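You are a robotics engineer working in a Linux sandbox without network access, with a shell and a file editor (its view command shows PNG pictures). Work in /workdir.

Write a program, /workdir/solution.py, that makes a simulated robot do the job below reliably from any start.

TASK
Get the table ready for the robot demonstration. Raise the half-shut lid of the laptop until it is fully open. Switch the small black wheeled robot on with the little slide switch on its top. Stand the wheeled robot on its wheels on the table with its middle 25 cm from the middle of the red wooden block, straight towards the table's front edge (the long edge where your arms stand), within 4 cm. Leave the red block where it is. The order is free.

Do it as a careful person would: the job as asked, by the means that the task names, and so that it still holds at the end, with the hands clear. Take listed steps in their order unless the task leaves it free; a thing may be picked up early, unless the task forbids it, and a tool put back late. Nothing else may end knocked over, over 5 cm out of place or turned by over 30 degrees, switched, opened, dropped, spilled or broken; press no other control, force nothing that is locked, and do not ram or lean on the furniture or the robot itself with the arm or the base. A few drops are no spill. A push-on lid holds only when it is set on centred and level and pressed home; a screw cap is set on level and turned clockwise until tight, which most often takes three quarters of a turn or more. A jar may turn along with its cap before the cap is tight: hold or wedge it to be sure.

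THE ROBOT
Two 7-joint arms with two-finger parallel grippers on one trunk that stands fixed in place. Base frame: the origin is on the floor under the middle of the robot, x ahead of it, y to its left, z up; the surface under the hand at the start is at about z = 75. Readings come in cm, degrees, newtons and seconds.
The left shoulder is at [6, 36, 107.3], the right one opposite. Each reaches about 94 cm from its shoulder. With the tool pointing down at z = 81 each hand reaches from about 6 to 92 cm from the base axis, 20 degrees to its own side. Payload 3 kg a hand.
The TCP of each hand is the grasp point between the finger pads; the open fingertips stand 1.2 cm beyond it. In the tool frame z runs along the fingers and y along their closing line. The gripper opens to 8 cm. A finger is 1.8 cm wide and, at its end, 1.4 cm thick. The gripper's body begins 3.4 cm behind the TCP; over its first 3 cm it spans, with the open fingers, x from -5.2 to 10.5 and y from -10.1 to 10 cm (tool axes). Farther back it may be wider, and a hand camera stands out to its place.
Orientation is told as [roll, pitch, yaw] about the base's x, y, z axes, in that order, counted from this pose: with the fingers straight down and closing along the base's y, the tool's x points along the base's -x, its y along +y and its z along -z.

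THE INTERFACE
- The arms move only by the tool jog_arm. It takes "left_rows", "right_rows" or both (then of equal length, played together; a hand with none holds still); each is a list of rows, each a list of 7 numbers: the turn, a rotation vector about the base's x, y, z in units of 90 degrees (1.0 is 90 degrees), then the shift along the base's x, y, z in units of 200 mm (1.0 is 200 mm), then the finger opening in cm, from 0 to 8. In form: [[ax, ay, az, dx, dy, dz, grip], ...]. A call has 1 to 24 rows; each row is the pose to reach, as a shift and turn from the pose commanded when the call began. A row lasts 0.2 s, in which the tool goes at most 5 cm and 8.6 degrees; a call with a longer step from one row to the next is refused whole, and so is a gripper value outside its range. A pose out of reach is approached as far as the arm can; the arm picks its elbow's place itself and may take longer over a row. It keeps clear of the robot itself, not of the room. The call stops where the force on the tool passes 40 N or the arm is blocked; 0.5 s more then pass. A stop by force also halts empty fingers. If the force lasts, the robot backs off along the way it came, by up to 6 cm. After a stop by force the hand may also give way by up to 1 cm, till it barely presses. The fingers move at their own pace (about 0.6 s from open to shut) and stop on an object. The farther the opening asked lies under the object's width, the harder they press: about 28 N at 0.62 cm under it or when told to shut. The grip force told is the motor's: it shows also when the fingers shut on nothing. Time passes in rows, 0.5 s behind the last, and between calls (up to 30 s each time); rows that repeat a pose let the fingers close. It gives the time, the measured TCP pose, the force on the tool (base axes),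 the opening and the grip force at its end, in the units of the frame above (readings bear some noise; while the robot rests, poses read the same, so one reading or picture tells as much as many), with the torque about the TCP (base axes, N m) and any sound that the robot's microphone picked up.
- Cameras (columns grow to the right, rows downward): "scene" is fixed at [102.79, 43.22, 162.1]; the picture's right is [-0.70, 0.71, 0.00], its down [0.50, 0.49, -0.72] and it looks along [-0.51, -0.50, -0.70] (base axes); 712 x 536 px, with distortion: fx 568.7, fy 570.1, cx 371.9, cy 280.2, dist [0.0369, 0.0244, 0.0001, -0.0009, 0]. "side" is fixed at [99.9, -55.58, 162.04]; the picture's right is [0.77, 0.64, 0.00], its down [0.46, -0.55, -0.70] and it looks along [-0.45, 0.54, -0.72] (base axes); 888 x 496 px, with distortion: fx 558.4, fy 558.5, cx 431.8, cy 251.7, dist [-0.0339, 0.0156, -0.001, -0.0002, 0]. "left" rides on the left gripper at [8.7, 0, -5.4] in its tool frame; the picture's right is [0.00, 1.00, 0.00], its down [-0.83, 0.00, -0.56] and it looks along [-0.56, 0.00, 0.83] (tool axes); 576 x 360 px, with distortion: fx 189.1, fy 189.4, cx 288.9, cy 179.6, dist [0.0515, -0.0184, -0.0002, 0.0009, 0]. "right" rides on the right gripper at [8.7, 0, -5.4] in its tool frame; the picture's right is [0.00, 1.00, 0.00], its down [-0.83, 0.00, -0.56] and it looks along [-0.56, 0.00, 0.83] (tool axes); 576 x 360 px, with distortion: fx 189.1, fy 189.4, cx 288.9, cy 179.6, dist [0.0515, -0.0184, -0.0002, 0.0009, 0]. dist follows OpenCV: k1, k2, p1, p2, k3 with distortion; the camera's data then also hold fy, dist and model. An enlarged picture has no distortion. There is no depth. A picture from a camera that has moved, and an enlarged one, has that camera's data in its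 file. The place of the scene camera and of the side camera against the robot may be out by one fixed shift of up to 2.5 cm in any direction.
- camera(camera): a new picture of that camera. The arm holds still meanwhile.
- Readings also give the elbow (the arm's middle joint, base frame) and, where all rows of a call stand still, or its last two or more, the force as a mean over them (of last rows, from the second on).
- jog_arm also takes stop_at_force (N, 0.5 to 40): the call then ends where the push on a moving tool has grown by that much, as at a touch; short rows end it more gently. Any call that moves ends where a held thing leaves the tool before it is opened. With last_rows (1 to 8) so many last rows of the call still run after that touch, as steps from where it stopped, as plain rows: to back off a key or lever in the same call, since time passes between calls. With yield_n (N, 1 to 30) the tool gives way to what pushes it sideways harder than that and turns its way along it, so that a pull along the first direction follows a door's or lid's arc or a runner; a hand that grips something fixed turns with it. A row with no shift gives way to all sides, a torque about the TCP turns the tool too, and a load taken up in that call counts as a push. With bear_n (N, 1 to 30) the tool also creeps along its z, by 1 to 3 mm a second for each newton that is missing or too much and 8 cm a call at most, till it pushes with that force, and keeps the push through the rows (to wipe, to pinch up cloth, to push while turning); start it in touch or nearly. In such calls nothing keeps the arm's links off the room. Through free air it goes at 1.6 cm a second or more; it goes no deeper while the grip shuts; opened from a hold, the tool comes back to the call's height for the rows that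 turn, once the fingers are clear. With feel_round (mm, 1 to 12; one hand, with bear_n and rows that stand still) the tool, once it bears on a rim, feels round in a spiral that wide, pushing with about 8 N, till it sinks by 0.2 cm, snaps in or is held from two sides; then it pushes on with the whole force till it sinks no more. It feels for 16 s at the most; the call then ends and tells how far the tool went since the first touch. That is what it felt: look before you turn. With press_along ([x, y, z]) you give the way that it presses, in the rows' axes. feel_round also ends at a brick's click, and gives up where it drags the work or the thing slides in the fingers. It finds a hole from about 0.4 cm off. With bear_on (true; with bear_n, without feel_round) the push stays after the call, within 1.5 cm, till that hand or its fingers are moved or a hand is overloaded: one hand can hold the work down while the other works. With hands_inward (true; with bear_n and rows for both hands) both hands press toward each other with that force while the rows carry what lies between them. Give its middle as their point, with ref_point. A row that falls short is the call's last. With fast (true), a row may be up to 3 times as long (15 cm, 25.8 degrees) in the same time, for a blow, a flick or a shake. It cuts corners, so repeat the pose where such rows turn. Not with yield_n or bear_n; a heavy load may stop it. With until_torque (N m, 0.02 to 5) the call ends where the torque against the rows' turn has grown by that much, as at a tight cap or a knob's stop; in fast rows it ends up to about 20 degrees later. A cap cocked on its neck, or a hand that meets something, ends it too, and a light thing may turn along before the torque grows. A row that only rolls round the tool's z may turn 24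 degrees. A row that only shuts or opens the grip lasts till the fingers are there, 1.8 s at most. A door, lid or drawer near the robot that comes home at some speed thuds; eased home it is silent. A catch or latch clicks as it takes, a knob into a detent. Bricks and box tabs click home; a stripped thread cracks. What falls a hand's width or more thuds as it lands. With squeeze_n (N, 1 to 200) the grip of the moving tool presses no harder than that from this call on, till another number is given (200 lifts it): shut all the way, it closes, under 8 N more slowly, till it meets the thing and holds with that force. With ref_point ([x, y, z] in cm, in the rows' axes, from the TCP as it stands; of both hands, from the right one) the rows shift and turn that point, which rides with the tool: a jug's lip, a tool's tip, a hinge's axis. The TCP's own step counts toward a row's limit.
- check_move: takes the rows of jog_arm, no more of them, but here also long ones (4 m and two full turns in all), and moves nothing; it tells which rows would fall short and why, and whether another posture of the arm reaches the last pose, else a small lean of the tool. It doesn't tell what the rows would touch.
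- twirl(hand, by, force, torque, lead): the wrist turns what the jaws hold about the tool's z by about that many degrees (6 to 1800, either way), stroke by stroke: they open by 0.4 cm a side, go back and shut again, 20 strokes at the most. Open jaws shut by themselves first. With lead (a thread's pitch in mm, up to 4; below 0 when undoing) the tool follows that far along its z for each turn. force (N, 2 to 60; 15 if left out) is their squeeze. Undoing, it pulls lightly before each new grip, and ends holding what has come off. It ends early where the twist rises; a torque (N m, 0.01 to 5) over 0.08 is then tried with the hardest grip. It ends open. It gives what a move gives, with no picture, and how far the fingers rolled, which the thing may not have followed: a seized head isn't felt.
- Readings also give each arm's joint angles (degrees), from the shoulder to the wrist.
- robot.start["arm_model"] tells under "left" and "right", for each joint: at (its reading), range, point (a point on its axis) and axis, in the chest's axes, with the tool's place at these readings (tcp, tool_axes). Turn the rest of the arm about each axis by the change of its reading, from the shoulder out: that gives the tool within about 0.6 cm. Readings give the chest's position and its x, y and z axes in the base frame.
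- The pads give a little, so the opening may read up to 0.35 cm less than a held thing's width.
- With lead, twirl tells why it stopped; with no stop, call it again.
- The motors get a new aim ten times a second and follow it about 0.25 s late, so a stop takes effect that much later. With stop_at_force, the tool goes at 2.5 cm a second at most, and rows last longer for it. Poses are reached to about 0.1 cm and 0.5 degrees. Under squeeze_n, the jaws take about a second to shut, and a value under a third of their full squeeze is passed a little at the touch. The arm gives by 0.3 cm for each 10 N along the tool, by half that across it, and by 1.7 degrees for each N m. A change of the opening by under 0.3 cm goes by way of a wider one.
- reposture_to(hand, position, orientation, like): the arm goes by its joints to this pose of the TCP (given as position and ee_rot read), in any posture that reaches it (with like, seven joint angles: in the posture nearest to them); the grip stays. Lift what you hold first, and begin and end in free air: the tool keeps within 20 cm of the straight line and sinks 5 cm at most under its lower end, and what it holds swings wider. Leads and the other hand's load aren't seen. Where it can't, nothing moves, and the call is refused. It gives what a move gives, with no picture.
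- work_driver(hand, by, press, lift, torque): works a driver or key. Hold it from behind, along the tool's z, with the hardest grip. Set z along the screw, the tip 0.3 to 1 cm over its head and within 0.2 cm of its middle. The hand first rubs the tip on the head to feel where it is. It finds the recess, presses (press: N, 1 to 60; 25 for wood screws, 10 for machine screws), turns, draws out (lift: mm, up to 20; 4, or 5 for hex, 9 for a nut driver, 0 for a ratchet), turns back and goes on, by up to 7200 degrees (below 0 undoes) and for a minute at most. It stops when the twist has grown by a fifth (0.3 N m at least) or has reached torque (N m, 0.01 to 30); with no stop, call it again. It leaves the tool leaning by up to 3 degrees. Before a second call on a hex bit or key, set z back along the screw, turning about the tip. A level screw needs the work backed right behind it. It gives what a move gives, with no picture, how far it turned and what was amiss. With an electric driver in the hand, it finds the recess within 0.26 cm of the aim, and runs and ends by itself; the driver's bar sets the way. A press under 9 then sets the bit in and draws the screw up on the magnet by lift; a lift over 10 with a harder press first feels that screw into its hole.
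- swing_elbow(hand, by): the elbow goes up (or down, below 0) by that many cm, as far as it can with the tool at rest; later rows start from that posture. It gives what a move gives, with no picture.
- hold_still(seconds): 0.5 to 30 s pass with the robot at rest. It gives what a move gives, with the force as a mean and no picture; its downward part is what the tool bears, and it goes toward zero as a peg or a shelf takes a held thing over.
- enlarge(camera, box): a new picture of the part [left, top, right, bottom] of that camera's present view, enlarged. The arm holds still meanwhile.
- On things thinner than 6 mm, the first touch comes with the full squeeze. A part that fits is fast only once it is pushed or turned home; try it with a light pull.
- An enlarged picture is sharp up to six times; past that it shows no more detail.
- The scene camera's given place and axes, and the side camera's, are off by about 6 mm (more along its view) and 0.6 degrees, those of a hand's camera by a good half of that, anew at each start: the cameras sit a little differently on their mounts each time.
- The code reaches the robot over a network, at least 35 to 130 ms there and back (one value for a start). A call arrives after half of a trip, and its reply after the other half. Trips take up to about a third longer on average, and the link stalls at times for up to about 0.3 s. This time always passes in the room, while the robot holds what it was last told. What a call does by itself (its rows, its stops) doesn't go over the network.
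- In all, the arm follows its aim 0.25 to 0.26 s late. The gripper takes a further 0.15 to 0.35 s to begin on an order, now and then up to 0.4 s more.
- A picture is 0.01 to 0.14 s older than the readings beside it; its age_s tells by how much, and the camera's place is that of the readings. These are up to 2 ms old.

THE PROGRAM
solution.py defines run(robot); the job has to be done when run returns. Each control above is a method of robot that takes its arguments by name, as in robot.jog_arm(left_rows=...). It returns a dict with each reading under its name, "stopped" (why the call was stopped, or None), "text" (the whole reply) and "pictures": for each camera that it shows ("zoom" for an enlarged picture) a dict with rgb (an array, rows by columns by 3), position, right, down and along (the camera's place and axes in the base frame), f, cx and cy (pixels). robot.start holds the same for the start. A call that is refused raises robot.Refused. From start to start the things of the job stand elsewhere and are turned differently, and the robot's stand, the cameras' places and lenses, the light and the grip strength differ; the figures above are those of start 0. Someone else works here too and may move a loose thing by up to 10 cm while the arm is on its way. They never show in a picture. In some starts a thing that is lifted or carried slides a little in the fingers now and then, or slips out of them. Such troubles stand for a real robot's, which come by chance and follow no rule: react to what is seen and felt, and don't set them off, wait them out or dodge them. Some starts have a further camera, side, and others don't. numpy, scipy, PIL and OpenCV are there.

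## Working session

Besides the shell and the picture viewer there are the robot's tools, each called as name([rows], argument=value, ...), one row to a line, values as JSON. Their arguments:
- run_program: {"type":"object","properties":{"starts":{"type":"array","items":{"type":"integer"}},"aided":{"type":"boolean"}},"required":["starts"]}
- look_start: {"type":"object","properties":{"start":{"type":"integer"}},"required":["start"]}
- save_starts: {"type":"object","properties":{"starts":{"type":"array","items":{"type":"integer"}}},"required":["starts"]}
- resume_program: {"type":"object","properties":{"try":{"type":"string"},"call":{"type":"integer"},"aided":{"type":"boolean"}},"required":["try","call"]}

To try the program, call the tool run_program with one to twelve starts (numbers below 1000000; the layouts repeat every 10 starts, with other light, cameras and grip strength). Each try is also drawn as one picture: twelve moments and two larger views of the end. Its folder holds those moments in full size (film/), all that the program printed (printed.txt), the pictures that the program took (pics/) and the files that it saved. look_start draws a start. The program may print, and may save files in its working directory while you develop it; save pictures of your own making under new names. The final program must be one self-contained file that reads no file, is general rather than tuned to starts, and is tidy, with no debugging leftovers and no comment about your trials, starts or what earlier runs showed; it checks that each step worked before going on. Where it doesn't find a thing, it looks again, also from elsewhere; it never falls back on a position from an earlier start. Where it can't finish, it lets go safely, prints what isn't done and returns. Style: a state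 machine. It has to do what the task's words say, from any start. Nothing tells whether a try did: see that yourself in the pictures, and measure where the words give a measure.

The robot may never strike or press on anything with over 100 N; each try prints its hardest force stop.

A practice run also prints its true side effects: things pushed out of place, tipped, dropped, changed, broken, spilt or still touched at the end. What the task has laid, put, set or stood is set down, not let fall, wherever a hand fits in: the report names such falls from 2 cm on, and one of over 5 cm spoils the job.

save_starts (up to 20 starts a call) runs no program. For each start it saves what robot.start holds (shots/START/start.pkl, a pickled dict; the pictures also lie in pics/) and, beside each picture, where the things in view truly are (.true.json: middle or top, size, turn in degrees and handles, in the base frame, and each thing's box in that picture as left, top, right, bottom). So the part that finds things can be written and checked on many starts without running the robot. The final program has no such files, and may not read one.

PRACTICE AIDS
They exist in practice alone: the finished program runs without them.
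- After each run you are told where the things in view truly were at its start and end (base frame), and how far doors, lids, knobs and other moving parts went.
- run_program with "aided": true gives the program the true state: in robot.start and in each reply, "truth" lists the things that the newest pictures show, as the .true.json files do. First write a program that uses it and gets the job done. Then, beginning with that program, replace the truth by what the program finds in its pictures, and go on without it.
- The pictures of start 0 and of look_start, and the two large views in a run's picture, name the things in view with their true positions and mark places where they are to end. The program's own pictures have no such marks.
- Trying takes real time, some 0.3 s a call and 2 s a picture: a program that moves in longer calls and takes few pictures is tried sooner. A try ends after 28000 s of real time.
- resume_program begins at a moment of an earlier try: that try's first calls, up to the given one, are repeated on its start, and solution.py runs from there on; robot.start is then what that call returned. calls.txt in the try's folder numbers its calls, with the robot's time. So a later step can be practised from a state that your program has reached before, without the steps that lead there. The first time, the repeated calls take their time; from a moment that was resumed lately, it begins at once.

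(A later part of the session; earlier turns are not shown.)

```bash
cd /workdir && ls && ls runs | tail -20 && cat runs/016_start28/trace.txt | head -150
```

```text
dev
pics
runs
shots
solution.py
src
start0
trace.txt
014_start3
015_start0
015_start1
015_start2
015_start3
015_start4
015_start5
015_start6
016_start20
016_start21
016_start22
016_start23
016_start24
016_start25
016_start26
016_start27
016_start28
016_start29
016_start37
016_start38
== survey 0
    1 1.8 jog r 6  [52.1, -24.91, 121.01] [0.0, -0.1, 0.0] F [0.6, 0.0, 1.1] gap 7.97 0.0 
    2 3.4 jog l 5  [52.0, 25.09, 121.12] [0.0, -0.1, 0.0] F [0.8, -0.2, 0.5] gap 8.01 0.1 
    3 4.4 hol l 0 {'seconds': 0.5} [52.02, 25.1, 121.09] [0.0, 0.0, 0.0] F [-0.34, 0.22, -0.25] gap 8.01 0.1 
    4 camera {'camera': 'left'}
    5 6.3 jog l 6  [52.02, 25.04, 121.04] [0.0, 29.8, -0.1] F [0.3, 0.0, -0.3] gap 8.01 0.1 
    6 7.4 hol l 0 {'seconds': 0.5} [51.97, 25.03, 121.06] [0.0, 29.8, -0.1] F [-0.13, -0.08, -0.22] gap 8.01 0.0 
    7 camera {'camera': 'left'}
    8 8.5 hol l 0 {'seconds': 0.5} [51.97, 25.03, 121.06] [0.0, 29.8, -0.1] F [-0.09, 0.01, 0.0] gap 8.01 0.1 
    9 camera {'camera': 'right'}
    10 10.5 jog r 6  [52.07, -24.98, 120.95] [0.0, 29.9, 0.1] F [0.0, -0.9, 0.1] gap 7.97 0.1 
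    11 11.6 hol l 0 {'seconds': 0.5} [51.98, 25.04, 121.07] [0.0, 29.8, -0.1] F [-0.04, 0.06, -0.39] gap 8.01 0.0 
    12 camera {'camera': 'right'}
  ->  (array([22.,  0.,  0.]), array([-1., -0., -0.])) [58.12 25.17 79.5 ] Place(x=np.float64(83.5), y=np.float64(-4.0), z=75.0, yaw=136) [Place(x=np.float64(54.0), y=np.float64(0.0), z=75.0, yaw=0.0), Place(x=np.float64(94.5), y=np.float64(70.0), z=75.0, yaw=0.0), Place(x=np.float64(106.5), y=np.float64(-80.5), z=75.0, yaw=0.0)]
== look_at_laptop 12
    13 14.3 jog l 8  [42.0, 43.81, 120.88] [0.1, 0.4, 0.0] F [-0.3, 0.0, -0.9] gap 8.01 0.1 
    15 17.3 jog r 12  [67.59, -13.26, 122.71] [0.1, -14.8, 30.4] F [0.1, -0.1, -0.2] gap 7.97 0.0 
    16 18.4 hol r 0 {'seconds': 0.5} [67.58, -13.29, 122.74] [0.1, -14.8, 30.3] F [-0.21, 0.1, 0.09] gap 7.97 0.1 
    17 enlarge {'camera': 'right', 'box': [113, 15, 464, 234]}
    19 21.1 jog r 10  [65.37, -0.02, 122.46] [-0.3, -14.8, -12.5] F [-0.2, -0.3, 0.7] gap 7.97 0.0 
    20 22.2 hol r 0 {'seconds': 0.5} [65.38, -0.05, 122.49] [-0.3, -14.9, -12.4] F [-0.02, 0.09, -0.16] gap 7.97 0.0 
    21 enlarge {'camera': 'right', 'box': [114, 15, 465, 235]}
  -> fits [(28.0, 35, -43), (5.0, 87, 137), (4.0, 87, 135), (4.0, 9, -43), (2.0, 75, 136)]
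  -> laptop [ 92.6  -11.4   75.18] -42.6 35.3
== raise_lid 21
    23 29.4 jog r 24  [63.31, 0.59, 109.08] [-12.1, 44.0, 120.3] F [0.1, 0.1, 0.4] gap 7.97 0.1 
    24 31.4 jog r 6  [63.09, 0.84, 95.75] [-0.5, 48.1, 137.1] F [-0.7, 0.6, 0.0] gap 7.97 0.1 
    25 32.4 hol r 0 {'seconds': 0.5} [63.08, 0.83, 95.78] [-0.5, 48.0, 137.1] F [-0.2, 0.13, 0.23] gap 7.97 0.1 
    26 camera {'camera': 'right'}
  -> confirm (28.0, 34, -43) 0.5119445050301985
    27 34.8 jog r 4 {'squeeze_n': 200} [63.07, 0.84, 95.78] [-0.5, 48.0, 137.1] F [0.12, 0.03, -0.08] gap 0.0 26.5 
    28 38.7 jog r 17 {'stop_at_force': 4.0} [67.6, -3.41, 90.46] [0.3, 48.2, 137.7] F [0.0, 0.5, 0.2] gap 0.0 26.8 
    29 41.7 jog r 12 {'stop_at_force': 3.0} [70.54, -6.13, 87.61] [0.0, 47.7, 137.5] F [0.6, -0.8, -0.1] gap 0.0 26.6 
    30 51.4 jog r 24 {'stop_at_force': 9.0} [84.34, -18.77, 97.93] [0.0, 47.7, 137.5] F [-0.2, 2.1, -0.1] gap 0.0 26.2 
    31 55.8 jog r 10 {'stop_at_force': 9.0} [91.22, -25.2, 95.57] [0.1, 47.7, 137.5] F [0.0, 0.8, 1.0] gap 0.0 26.1 
    32 61.2 jog r 24 {'stop_at_force': 2.5} [94.11, -27.62, 93.18] [0.0, 47.8, 137.5] F [-1.0, 0.9, 0.2] gap 0.0 26.1 
    33 63.3 jog r 10 {'stop_at_force': 2.5} [94.79, -28.29, 92.4] [0.1, 47.8, 137.5] F [-4.0, 1.9, 1.5] gap 0.0 26.7 STOP stopped in row 8 (right hand): the force on the tool changed by as much as was asked; the 
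    34 64.9 jog r 5  [93.69, -27.33, 93.67] [0.1, 47.8, 137.5] F [-0.3, -0.6, 0.3] gap 0.0 25.9 
    35 66.4 jog r 4  [90.46, -24.21, 97.73] [0.0, 47.8, 137.5] F [-1.4, -0.7, 0.6] gap 0.0 26.1 
== look_at_laptop 35
    37 72.0 jog r 24  [74.02, -17.75, 122.66] [0.0, -15.0, 24.9] F [-0.9, -0.5, 1.5] gap 8.01 0.0 
    38 72.8 jog r 1  [74.04, -17.67, 122.66] [-0.1, -15.0, 25.1] F [0.0, -0.7, 0.9] gap 8.01 0.1 
    39 73.8 hol r 0 {'seconds': 0.5} [74.04, -17.67, 122.67] [-0.1, -15.0, 25.1] F [-0.09, -0.2, 0.05] gap 8.01 0.3 
    40 enlarge {'camera': 'right', 'box': [113, 15, 464, 234]}
    42 76.5 jog r 10  [73.36, -4.17, 122.43] [0.0, -14.7, -17.7] F [0.3, 0.0, -0.4] gap 8.01 0.1 
    43 77.6 hol r 0 {'seconds': 0.5} [73.32, -4.18, 122.5] [0.0, -14.7, -17.7] F [-0.17, -0.07, 0.08] gap 8.01 0.1 
    44 enlarge {'camera': 'right', 'box': [112, 15, 464, 235]}
  -> fits [(28.0, 132, -43), (24.5, 132, -43), (22.5, 132, -43), (5.0, 113, -44), (4.0, 13, -43)]
  -> laptop [ 92.04 -11.37  75.01] -42.6 131.9
== look_at_block 44
    45 83.0 jog r 15  [42.03, -43.83, 121.04] [0.0, 0.0, -0.2] F [0.0, -0.2, -0.3] gap 8.01 0.0 
    47 86.2 jog l 9  [57.61, 25.38, 106.53] [0.1, 24.1, -11.8] F [-0.1, 0.1, -0.2] gap 8.01 0.1 
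    48 87.2 hol l 0 {'seconds': 0.5} [57.6, 25.37, 106.53] [0.1, 24.1, -11.8] F [0.07, -0.08, 0.05] gap 8.01 0.0 
    49 camera {'camera': 'left'}
  -> block [58.51 24.76 79.5 ]
== look_at_rover 49
    51 93.0 jog l 24  [52.04, -1.72, 107.99] [-0.2, 29.4, -136.8] F [0.7, 0.0, 0.4] gap 8.01 0.1 
    52 94.7 jog l 2  [52.46, -1.87, 102.86] [0.0, 28.9, -137.2] F [0.9, -0.3, -0.3] gap 8.01 0.0 
    53 95.7 hol l 0 {'seconds': 0.5} [52.46, -1.87, 102.86] [0.0, 28.9, -137.2] F [0.06, -0.18, -0.1] gap 8.01 0.1 
    54 camera {'camera': 'left'}
    55 96.9 hol l 0 {'seconds': 0.5} [52.46, -1.87, 102.86] [0.0, 28.9, -137.2] F [0.36, -0.31, -0.36] gap 8.01 0.0 
    56 enlarge {'camera': 'left', 'box': [183, 109, 379, 231]}
    58 100.8 jog l 13  [57.0, 1.14, 96.96] [-0.2, 2.5, -166.3] F [0.3, -0.9, 0.6] gap 8.01 0.0 
    59 101.8 hol l 0 {'seconds': 0.5} [56.99, 1.16, 96.93] [-0.2, 2.4, -166.2] F [0.11, -0.08, 0.02] gap 8.01 0.1 
    60 enlarge {'camera': 'left', 'box': [199, 122, 379, 234]}
    62 106.0 jog l 17  [54.2, 3.2, 97.07] [0.2, 4.3, -91.8] F [-0.6, 0.0, 0.0] gap 8.01 0.1 
    63 107.0 hol l 0 {'seconds': 0.5} [54.22, 3.23, 97.06] [0.2, 4.3, -91.8] F [-0.09, 0.34, 0.14] gap 8.01 0.1 
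    64 enlarge {'camera': 'left', 'box': [199, 124, 377, 236]}
    66 112.6 jog l 24  [56.6, 1.98, 108.05] [0.3, 28.8, 34.1] F [0.5, 0.5, 0.2] gap 8.01 0.1 
    67 113.8 jog l 3  [56.63, 2.1, 96.9] [-0.1, 29.4, 33.3] F [-0.5, -0.7, 0.7] gap 8.01 0.1 
    68 114.8 hol l 0 {'seconds': 0.5} [56.61, 2.11, 96.91] [-0.1, 29.3, 33.4] F [-0.08, 0.09, -0.26] gap 8.01 0.1 
    69 enlarge {'camera': 'left', 'box': [199, 124, 378, 235]}
  -> measure 4 (array([-0.26,  0.04, -0.02]), np.float64(-2.25)) [3, 3, 2, 3]
  -> rover [53.88  0.26 74.98] 39.75 False [-0.07  0.03  0.55 -0.    0.14  0.02]
== pick_up 69
    72 120.8 jog l 24  [54.07, 0.18, 108.11] [3.7, 3.9, -88.6] F [-0.4, -0.7, 0.0] gap 8.01 0.1 
    73 123.7 jog l 12  [52.96, -0.33, 96.05] [0.3, 20.4, -139.8] F [0.3, 0.2, -0.3] gap 8.01 0.0 
    74 124.8 hol l 0 {'seconds': 0.5} [53.0, -0.26, 96.02] [0.2, 20.3, -139.8] F [-0.18, 0.02, 0.04] gap 8.01 0.1 
    75 enlarge {'camera': 'left', 'box': [202, 127, 377, 236]}
  -> measure 1 (array([ 0.  , -0.01,  0.  ]), np.float64(-0.04)) [3]
    76 126.2 jog l 3  [51.94, -1.25, 91.93] [-0.1, 18.0, -140.2] F [-0.3, -0.1, 0.5] gap 6.92 0.0 
    77 127.8 hol l 0 {'seconds': 1.0} [51.96, -1.24, 91.97] [-0.1, 18.0, -140.2] F [-0.2, 0.13, -0.06] gap 6.92 0.1 
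    78 129.2 jog l 4  [52.68, -0.27, 88.33] [-0.1, 18.0, -140.2] F [-0.1, -0.3, 0.3] gap 6.92 0.0 
    79 130.5 jog l 4 {'stop_at_force': 3.0} [53.16, 0.2, 86.93] [-0.1, 18.0, -140.2] F [-0.7, -0.1, -0.5] gap 6.92 0.1 
    80 132.7 jog l 8 {'stop_at_force': 3.0} [53.67, 0.39, 85.14] [-0.1, 18.0, -140.2] F [0.3, -0.7, -1.0] gap 6.92 0.0 
    81 135.1 jog l 9 {'stop_at_force': 3.0} [53.85, 0.65, 84.01] [-0.1, 18.0, -140.2] F [0.1, 0.8, -0.2] gap 6.92 0.0 
  -> tips [0.6  0.32 7.89]
    82 137.3 jog l 6 {'squeeze_n': 200} [53.88, 0.6, 84.14] [-0.2, 18.0, -140.4] F [0.65, -0.07, 2.23] gap 5.68 26.7 
    83 138.8 jog l 5  [53.85, 0.64, 85.04] [-0.2, 18.0, -140.3] F [0.2, 0.0, -4.9] gap 5.68 27.0 
    84 140.0 hol l 0 {'seconds': 0.6} [53.84, 0.63, 85.02] [-0.2, 18.0, -140.3] F [-0.2, -0.23, -4.34] gap 5.68 26.9 
    85 141.9 jog l 6 {'stop_at_force': 6.0} [52.0, 2.86, 85.07] [-0.2, 18.0, -140.3] F [1.1, -0.6, -4.6] gap 5.68 26.9 
    86 143.1 hol l 0 {'seconds': 0.6} [52.0, 2.85, 85.06] [-0.2, 18.0, -140.3] F [0.02, -0.24, -4.13] gap 5.68 26.6 
    87 144.9 jog l 6 {'stop_at_force': 6.0} [50.09, 5.09, 85.0] [-0.2, 18.0, -140.3] F [-1.0, 0.6, -5.3] gap 5.68 27.3 
    88 146.0 hol l 0 {'seconds': 0.6} [50.08, 5.07, 85.0] [-0.2, 18.0, -140.3] F [-0.09, 0.12, -4.31] gap 5.68 27.5 
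    89 147.8 jog l 6 {'stop_at_force': 6.0} [48.23, 7.32, 85.0] [-0.2, 17.9, -140.3] F [0.0, -0.4, -4.6] gap 5.68 27.2 
    90 149.0 hol l 0 {'seconds': 0.6} [48.22, 7.3, 85.0] [-0.2, 18.0, -140.3] F [-0.05, 0.02, -4.18] gap 5.68 27.1 
    91 150.7 jog l 6 {'stop_at_force': 6.0} [46.53, 9.56, 84.99] [-0.2, 18.0, -140.3] F [0.0, 1.1, -3.9] gap 5.68 27.0 
    92 151.9 hol l 0 {'seconds': 0.6} [46.54, 9.54, 84.99] [-0.2, 18.0, -140.3] F [0.25, -0.15, -4.14] gap 5.68 27.1 
    93 153.7 jog l 6 {'stop_at_force': 6.0} [44.64, 11.83, 85.11] [-0.2, 18.0, -140.3] F [0.0, 0.4, -4.4] gap 5.68 26.8 
    94 154.8 hol l 0 {'seconds': 0.6} [44.63, 11.8, 85.11] [-0.2, 18.0, -140.3] F [0.11, 0.35, -4.27] gap 5.68 27.3 
    95 156.6 jog l 6 {'stop_at_force': 6.0} [42.69, 14.06, 84.97] [-0.2, 18.0, -140.3] F [0.5, -0.2, -4.5] gap 5.68 27.3 
    96 157.8 hol l 0 {'seconds': 0.6} [42.74, 14.03, 85.01] [-0.2, 18.0, -140.3] F [0.1, 0.11, -4.26] gap 5.68 27.4 
    97 159.5 jog l 6 {'stop_at_force': 6.0} [40.93, 16.24, 84.93] [-0.2, 18.0, -140.3] F [0.3, 0.2, -5.2] gap 5.68 27.0 
    98 160.7 hol l 0 {'seconds': 0.6} [40.91, 16.23, 84.91] [-0.2, 18.0, -140.3] F [-0.09, 0.14, -4.28] gap 5.68 26.8 
    99 162.5 jog l 6 {'stop_at_force': 6.0} [39.03, 18.47, 85.16] [-0.2, 18.0, -140.3] F [-0.2, 0.1, -4.8] gap 5.68 27.1 
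    100 163.7 hol l 0 {'seconds': 0.6} [39.05, 18.46, 85.14] [-0.2, 18.0, -140.3] F [0.03, 0.04, -4.09] gap 5.68 27.0 
    101 165.4 jog l 6 {'stop_at_force': 6.0} [37.19, 20.66, 84.98] [-0.2, 18.0, -140.3] F [0.7, -0.5, -4.3] gap 5.68 27.0 
    102 166.6 hol l 0 {'seconds': 0.6} [37.19, 20.65, 84.97] [-0.2, 18.0, -140.3] F [0.02, -0.13, -4.22] gap 5.68 26.9 
    103 168.3 jog l 6 {'stop_at_force': 6.0} [35.37, 22.98, 85.05] [-0.2, 18.0, -140.3] F [-0.4, 0.2, -4.0] gap 5.68 26.9 
    104 169.5 hol l 0 {'seconds': 0.6} [35.36, 22.97, 85.04] [-0.2, 18.0, -140.3] F [0.22, 0.12, -4.54] gap 5.68 27.5 
    105 171.3 jog l 6 {'stop_at_force': 6.0} [33.5, 24.98, 85.01] [-0.2, 17.9, -140.3] F [-0.3, 0.2, -4.4] gap 5.68 27.4 
    106 172.5 hol l 0 {'seconds': 0.6} [33.49, 24.97, 85.01] [-0.2, 18.0, -140.3] F [-0.1, 0.0, -4.29] gap 5.68 27.5 
== set_down 106
    107 173.7 hol l 0 {'seconds': 0.6} [33.49, 24.97, 85.01] [-0.2, 18.0, -140.3] F [0.02, -0.41, -4.43] gap 5.68 27.3 
    108 177.2 jog l 15 {'stop_at_force': 3.0} [33.48, 25.16, 84.23] [-0.2, 17.9, -140.3] F [-0.3, -0.4, -4.3] gap 5.68 26.8 
    109 178.4 hol l 0 {'seconds': 0.6} [33.48, 25.15, 84.24] [-0.2, 18.0, -140.3] F [0.18, -0.27, -4.06] gap 5.68 27.6 
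    110 179.4 jog l 3 {'stop_at_force': 3.0} [33.46, 25.09, 84.18] [-0.2, 18.0, -140.3] F [-0.2, -0.5, -5.3] gap 5.68 26.8 STOP stopped in row 2 (left hand): the force on the tool changed by as much as was asked; the c
    111 181.2 jog l 5  [33.47, 25.09, 84.17] [0.1, 18.1, -140.6] F [-0.21, 0.13, -0.43] gap 6.89 0.0 
    112 182.8 jog l 5  [32.95, 24.69, 86.05] [0.1, 18.1, -140.6] F [-0.5, -0.2, -0.3] gap 6.89 0.0 
    113 183.8 jog l 4  [32.78, 24.38, 87.24] [0.1, 18.1, -140.6] F [0.2, -0.4, -0.1] gap 6.89 0.0  left hand out of reach, approached as far as the arm can: row 2 (row 2: the arm would meet the robot's body; short by 1.8 cm and 0.0 degrees)
== look_at_rover 113
    114 check left 3 left hand would fall short: row 1, 2 (row 1: the arm would meet the robot's body; short by 20.8 cm and 0.0 degrees; another posture of the arm reaches the last pose)
    115 check left 4 left hand would fall short: row 1, 2 (row 1: the arm would meet the robot's body; short by 20.8 cm and 0.0 degrees; another posture of the arm reaches the last pose)
    116 check left 5 left hand would fall short: row 1, 2, 3 (row 1: the arm would meet the robot's body; short by 20.8 cm and 0.0 degrees; another posture of the arm reaches the last pose)
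    117 check left 5 left hand would fall short: row 1, 2, 3, 4, 5 (row 1: the arm would meet the robot's body; short by 20.8 cm and 0.0 degrees; another posture of the arm reaches the last pose)
!!  the wheeled robot could not be made out
== recover 117
    118 185.0 jog l 5  [32.78, 24.41, 87.33] [0.1, 18.1, -140.6] F [0.2, 0.1, 0.6] gap 6.89 0.1  left hand out of reach, approached as far as the arm can: row 2 (row 2: the arm would meet the robot's body; short by 0.7 cm and 0.0 degrees)
    119 185.8 jog l 4  [32.78, 24.41, 87.33] [0.1, 18.1, -140.6] F [-0.1, 0.0, 0.1] gap 6.89 0.0  left hand out of reach, approached as far as the arm can: row 1 (row 1: the arm would meet the robot's body; short by 1.9 cm and 0.0 degrees)
== survey 119
    120 187.1 jog l 24  [32.78, 24.41, 87.33] [0.1, 18.1, -140.6] F [0.8, -0.2, 0.2] gap 7.98 0.0  left hand out of reach, approached as far as the arm can: row 1 (row 1: the arm would meet the robot's body; short by 3.5 cm and 0.0 degrees)
!!  the left hand was held up on its way
  ->  (array([22.,  0.,  0.]), array([-1., -0., -0.])) [58.51 24.76 79.5 ] Place(x=np.float64(83.38057795770277), y=np.float64(-3.394676854786), z=np.float64(75.01473585717294), yaw=np.float64(-42.6291808740875)) []
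== recover 120
    121 187.9 jog l 5  [32.78, 24.41, 87.33] [0.1, 18.1, -140.6] F [-0.3, 0.3, -0.4] gap 7.98 0.1  left hand out of reach, approached as far as the arm can: row 1 (row 1: the arm would meet the robot's body; short by 0.4 cm and 0.0 degrees)
    122 188.7 jog l 5  [32.78, 24.41, 87.33] [0.1, 18.1, -140.6] F [0.0, 0.7, 0.6] gap 7.98 0.1  left hand out of reach, approached as far as the arm can: row 1 (row 1: the arm would meet the robot's body; short by 1.6 cm and 0.0 degrees)
== survey 122
    123 189.4 jog l 24  [32.78, 24.41, 87.33] [0.1, 18.1, -140.6] F [-0.8, -0.2, -0.3] gap 7.98 0.1  left hand out of reach, approached as far as the arm can: row 1 (row 1: the arm would meet the robot's body; short by 3.4 cm and 0.0 degrees)
!!  the left hand was held up on its way
  ->  (array([22.,  0.,  0.]), array([-1., -0., -0.])) [58.51 24.76 79.5 ] Place(x=np.float64(83.38057795770277), y=np.float64(-3.394676854786), z=np.float64(75.01473585717294), yaw=np.float64(-42.6291808740875)) []
== recover 123
    124 190.2 jog l 5  [32.78, 24.41, 87.33] [0.1, 18.1, -140.6] F [0.1, 0.0, 0.4] gap 7.98 0.0  left hand out of reach, approached as far as the arm can: row 1 (row 1: the arm would meet the robot's body; short by 0.4 cm and 0.0 degrees)
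    125 191.0 jog l 5  [32.78, 24.41, 87.33] [0.1, 18.1, -140.6] F [-0.3, 1.0, 0.0] gap 7.98 0.0  left hand out of reach, approached as far as the arm can: row 1 (row 1: the arm would meet the robot's body; short by 1.6 cm and 0.0 degrees)
== survey 125
    126 191.8 jog l 24  [32.78, 24.41, 87.33] [0.1, 18.1, -140.6] F [0.3, -1.3, 0.4] gap 7.98 0.0  left hand out of reach, approached as far as the arm can: row 1 (row 1: the arm would meet the robot's body; short by 3.5 cm and 0.0 degrees)
!!  the left hand was held up on its way
  ->  (array([22.,  0.,  0.]), array([-1., -0., -0.])) [58.51 24.76 79.5 ] Place(x=np.float64(83.38057795770277), y=np.float64(-3.394676854786), z=np.float64(75.01473585717294), yaw=np.float64(-42.6291808740875)) []
== recover 126
    127 192.6 jog l 5  [32.78, 24.41, 87.33] [0.1, 18.1, -140.6] F [0.6, 0.4, 0.3] gap 7.98 0.1  left hand out of reach, approached as far as the arm can: row 1 (row 1: the arm would meet the robot's body; short by 0.4 cm and 0.0 degrees)
    128 193.3 jog l 5  [32.78, 24.41, 87.33] [0.1, 18.1, -140.6] F [-0.1, 0.1, 0.3] gap 7.98 0.0  left hand out of reach, approached as far as the arm can: row 1 (row 1: the arm would meet the robot's body; short by 1.5 cm and 0.0 degrees)
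```

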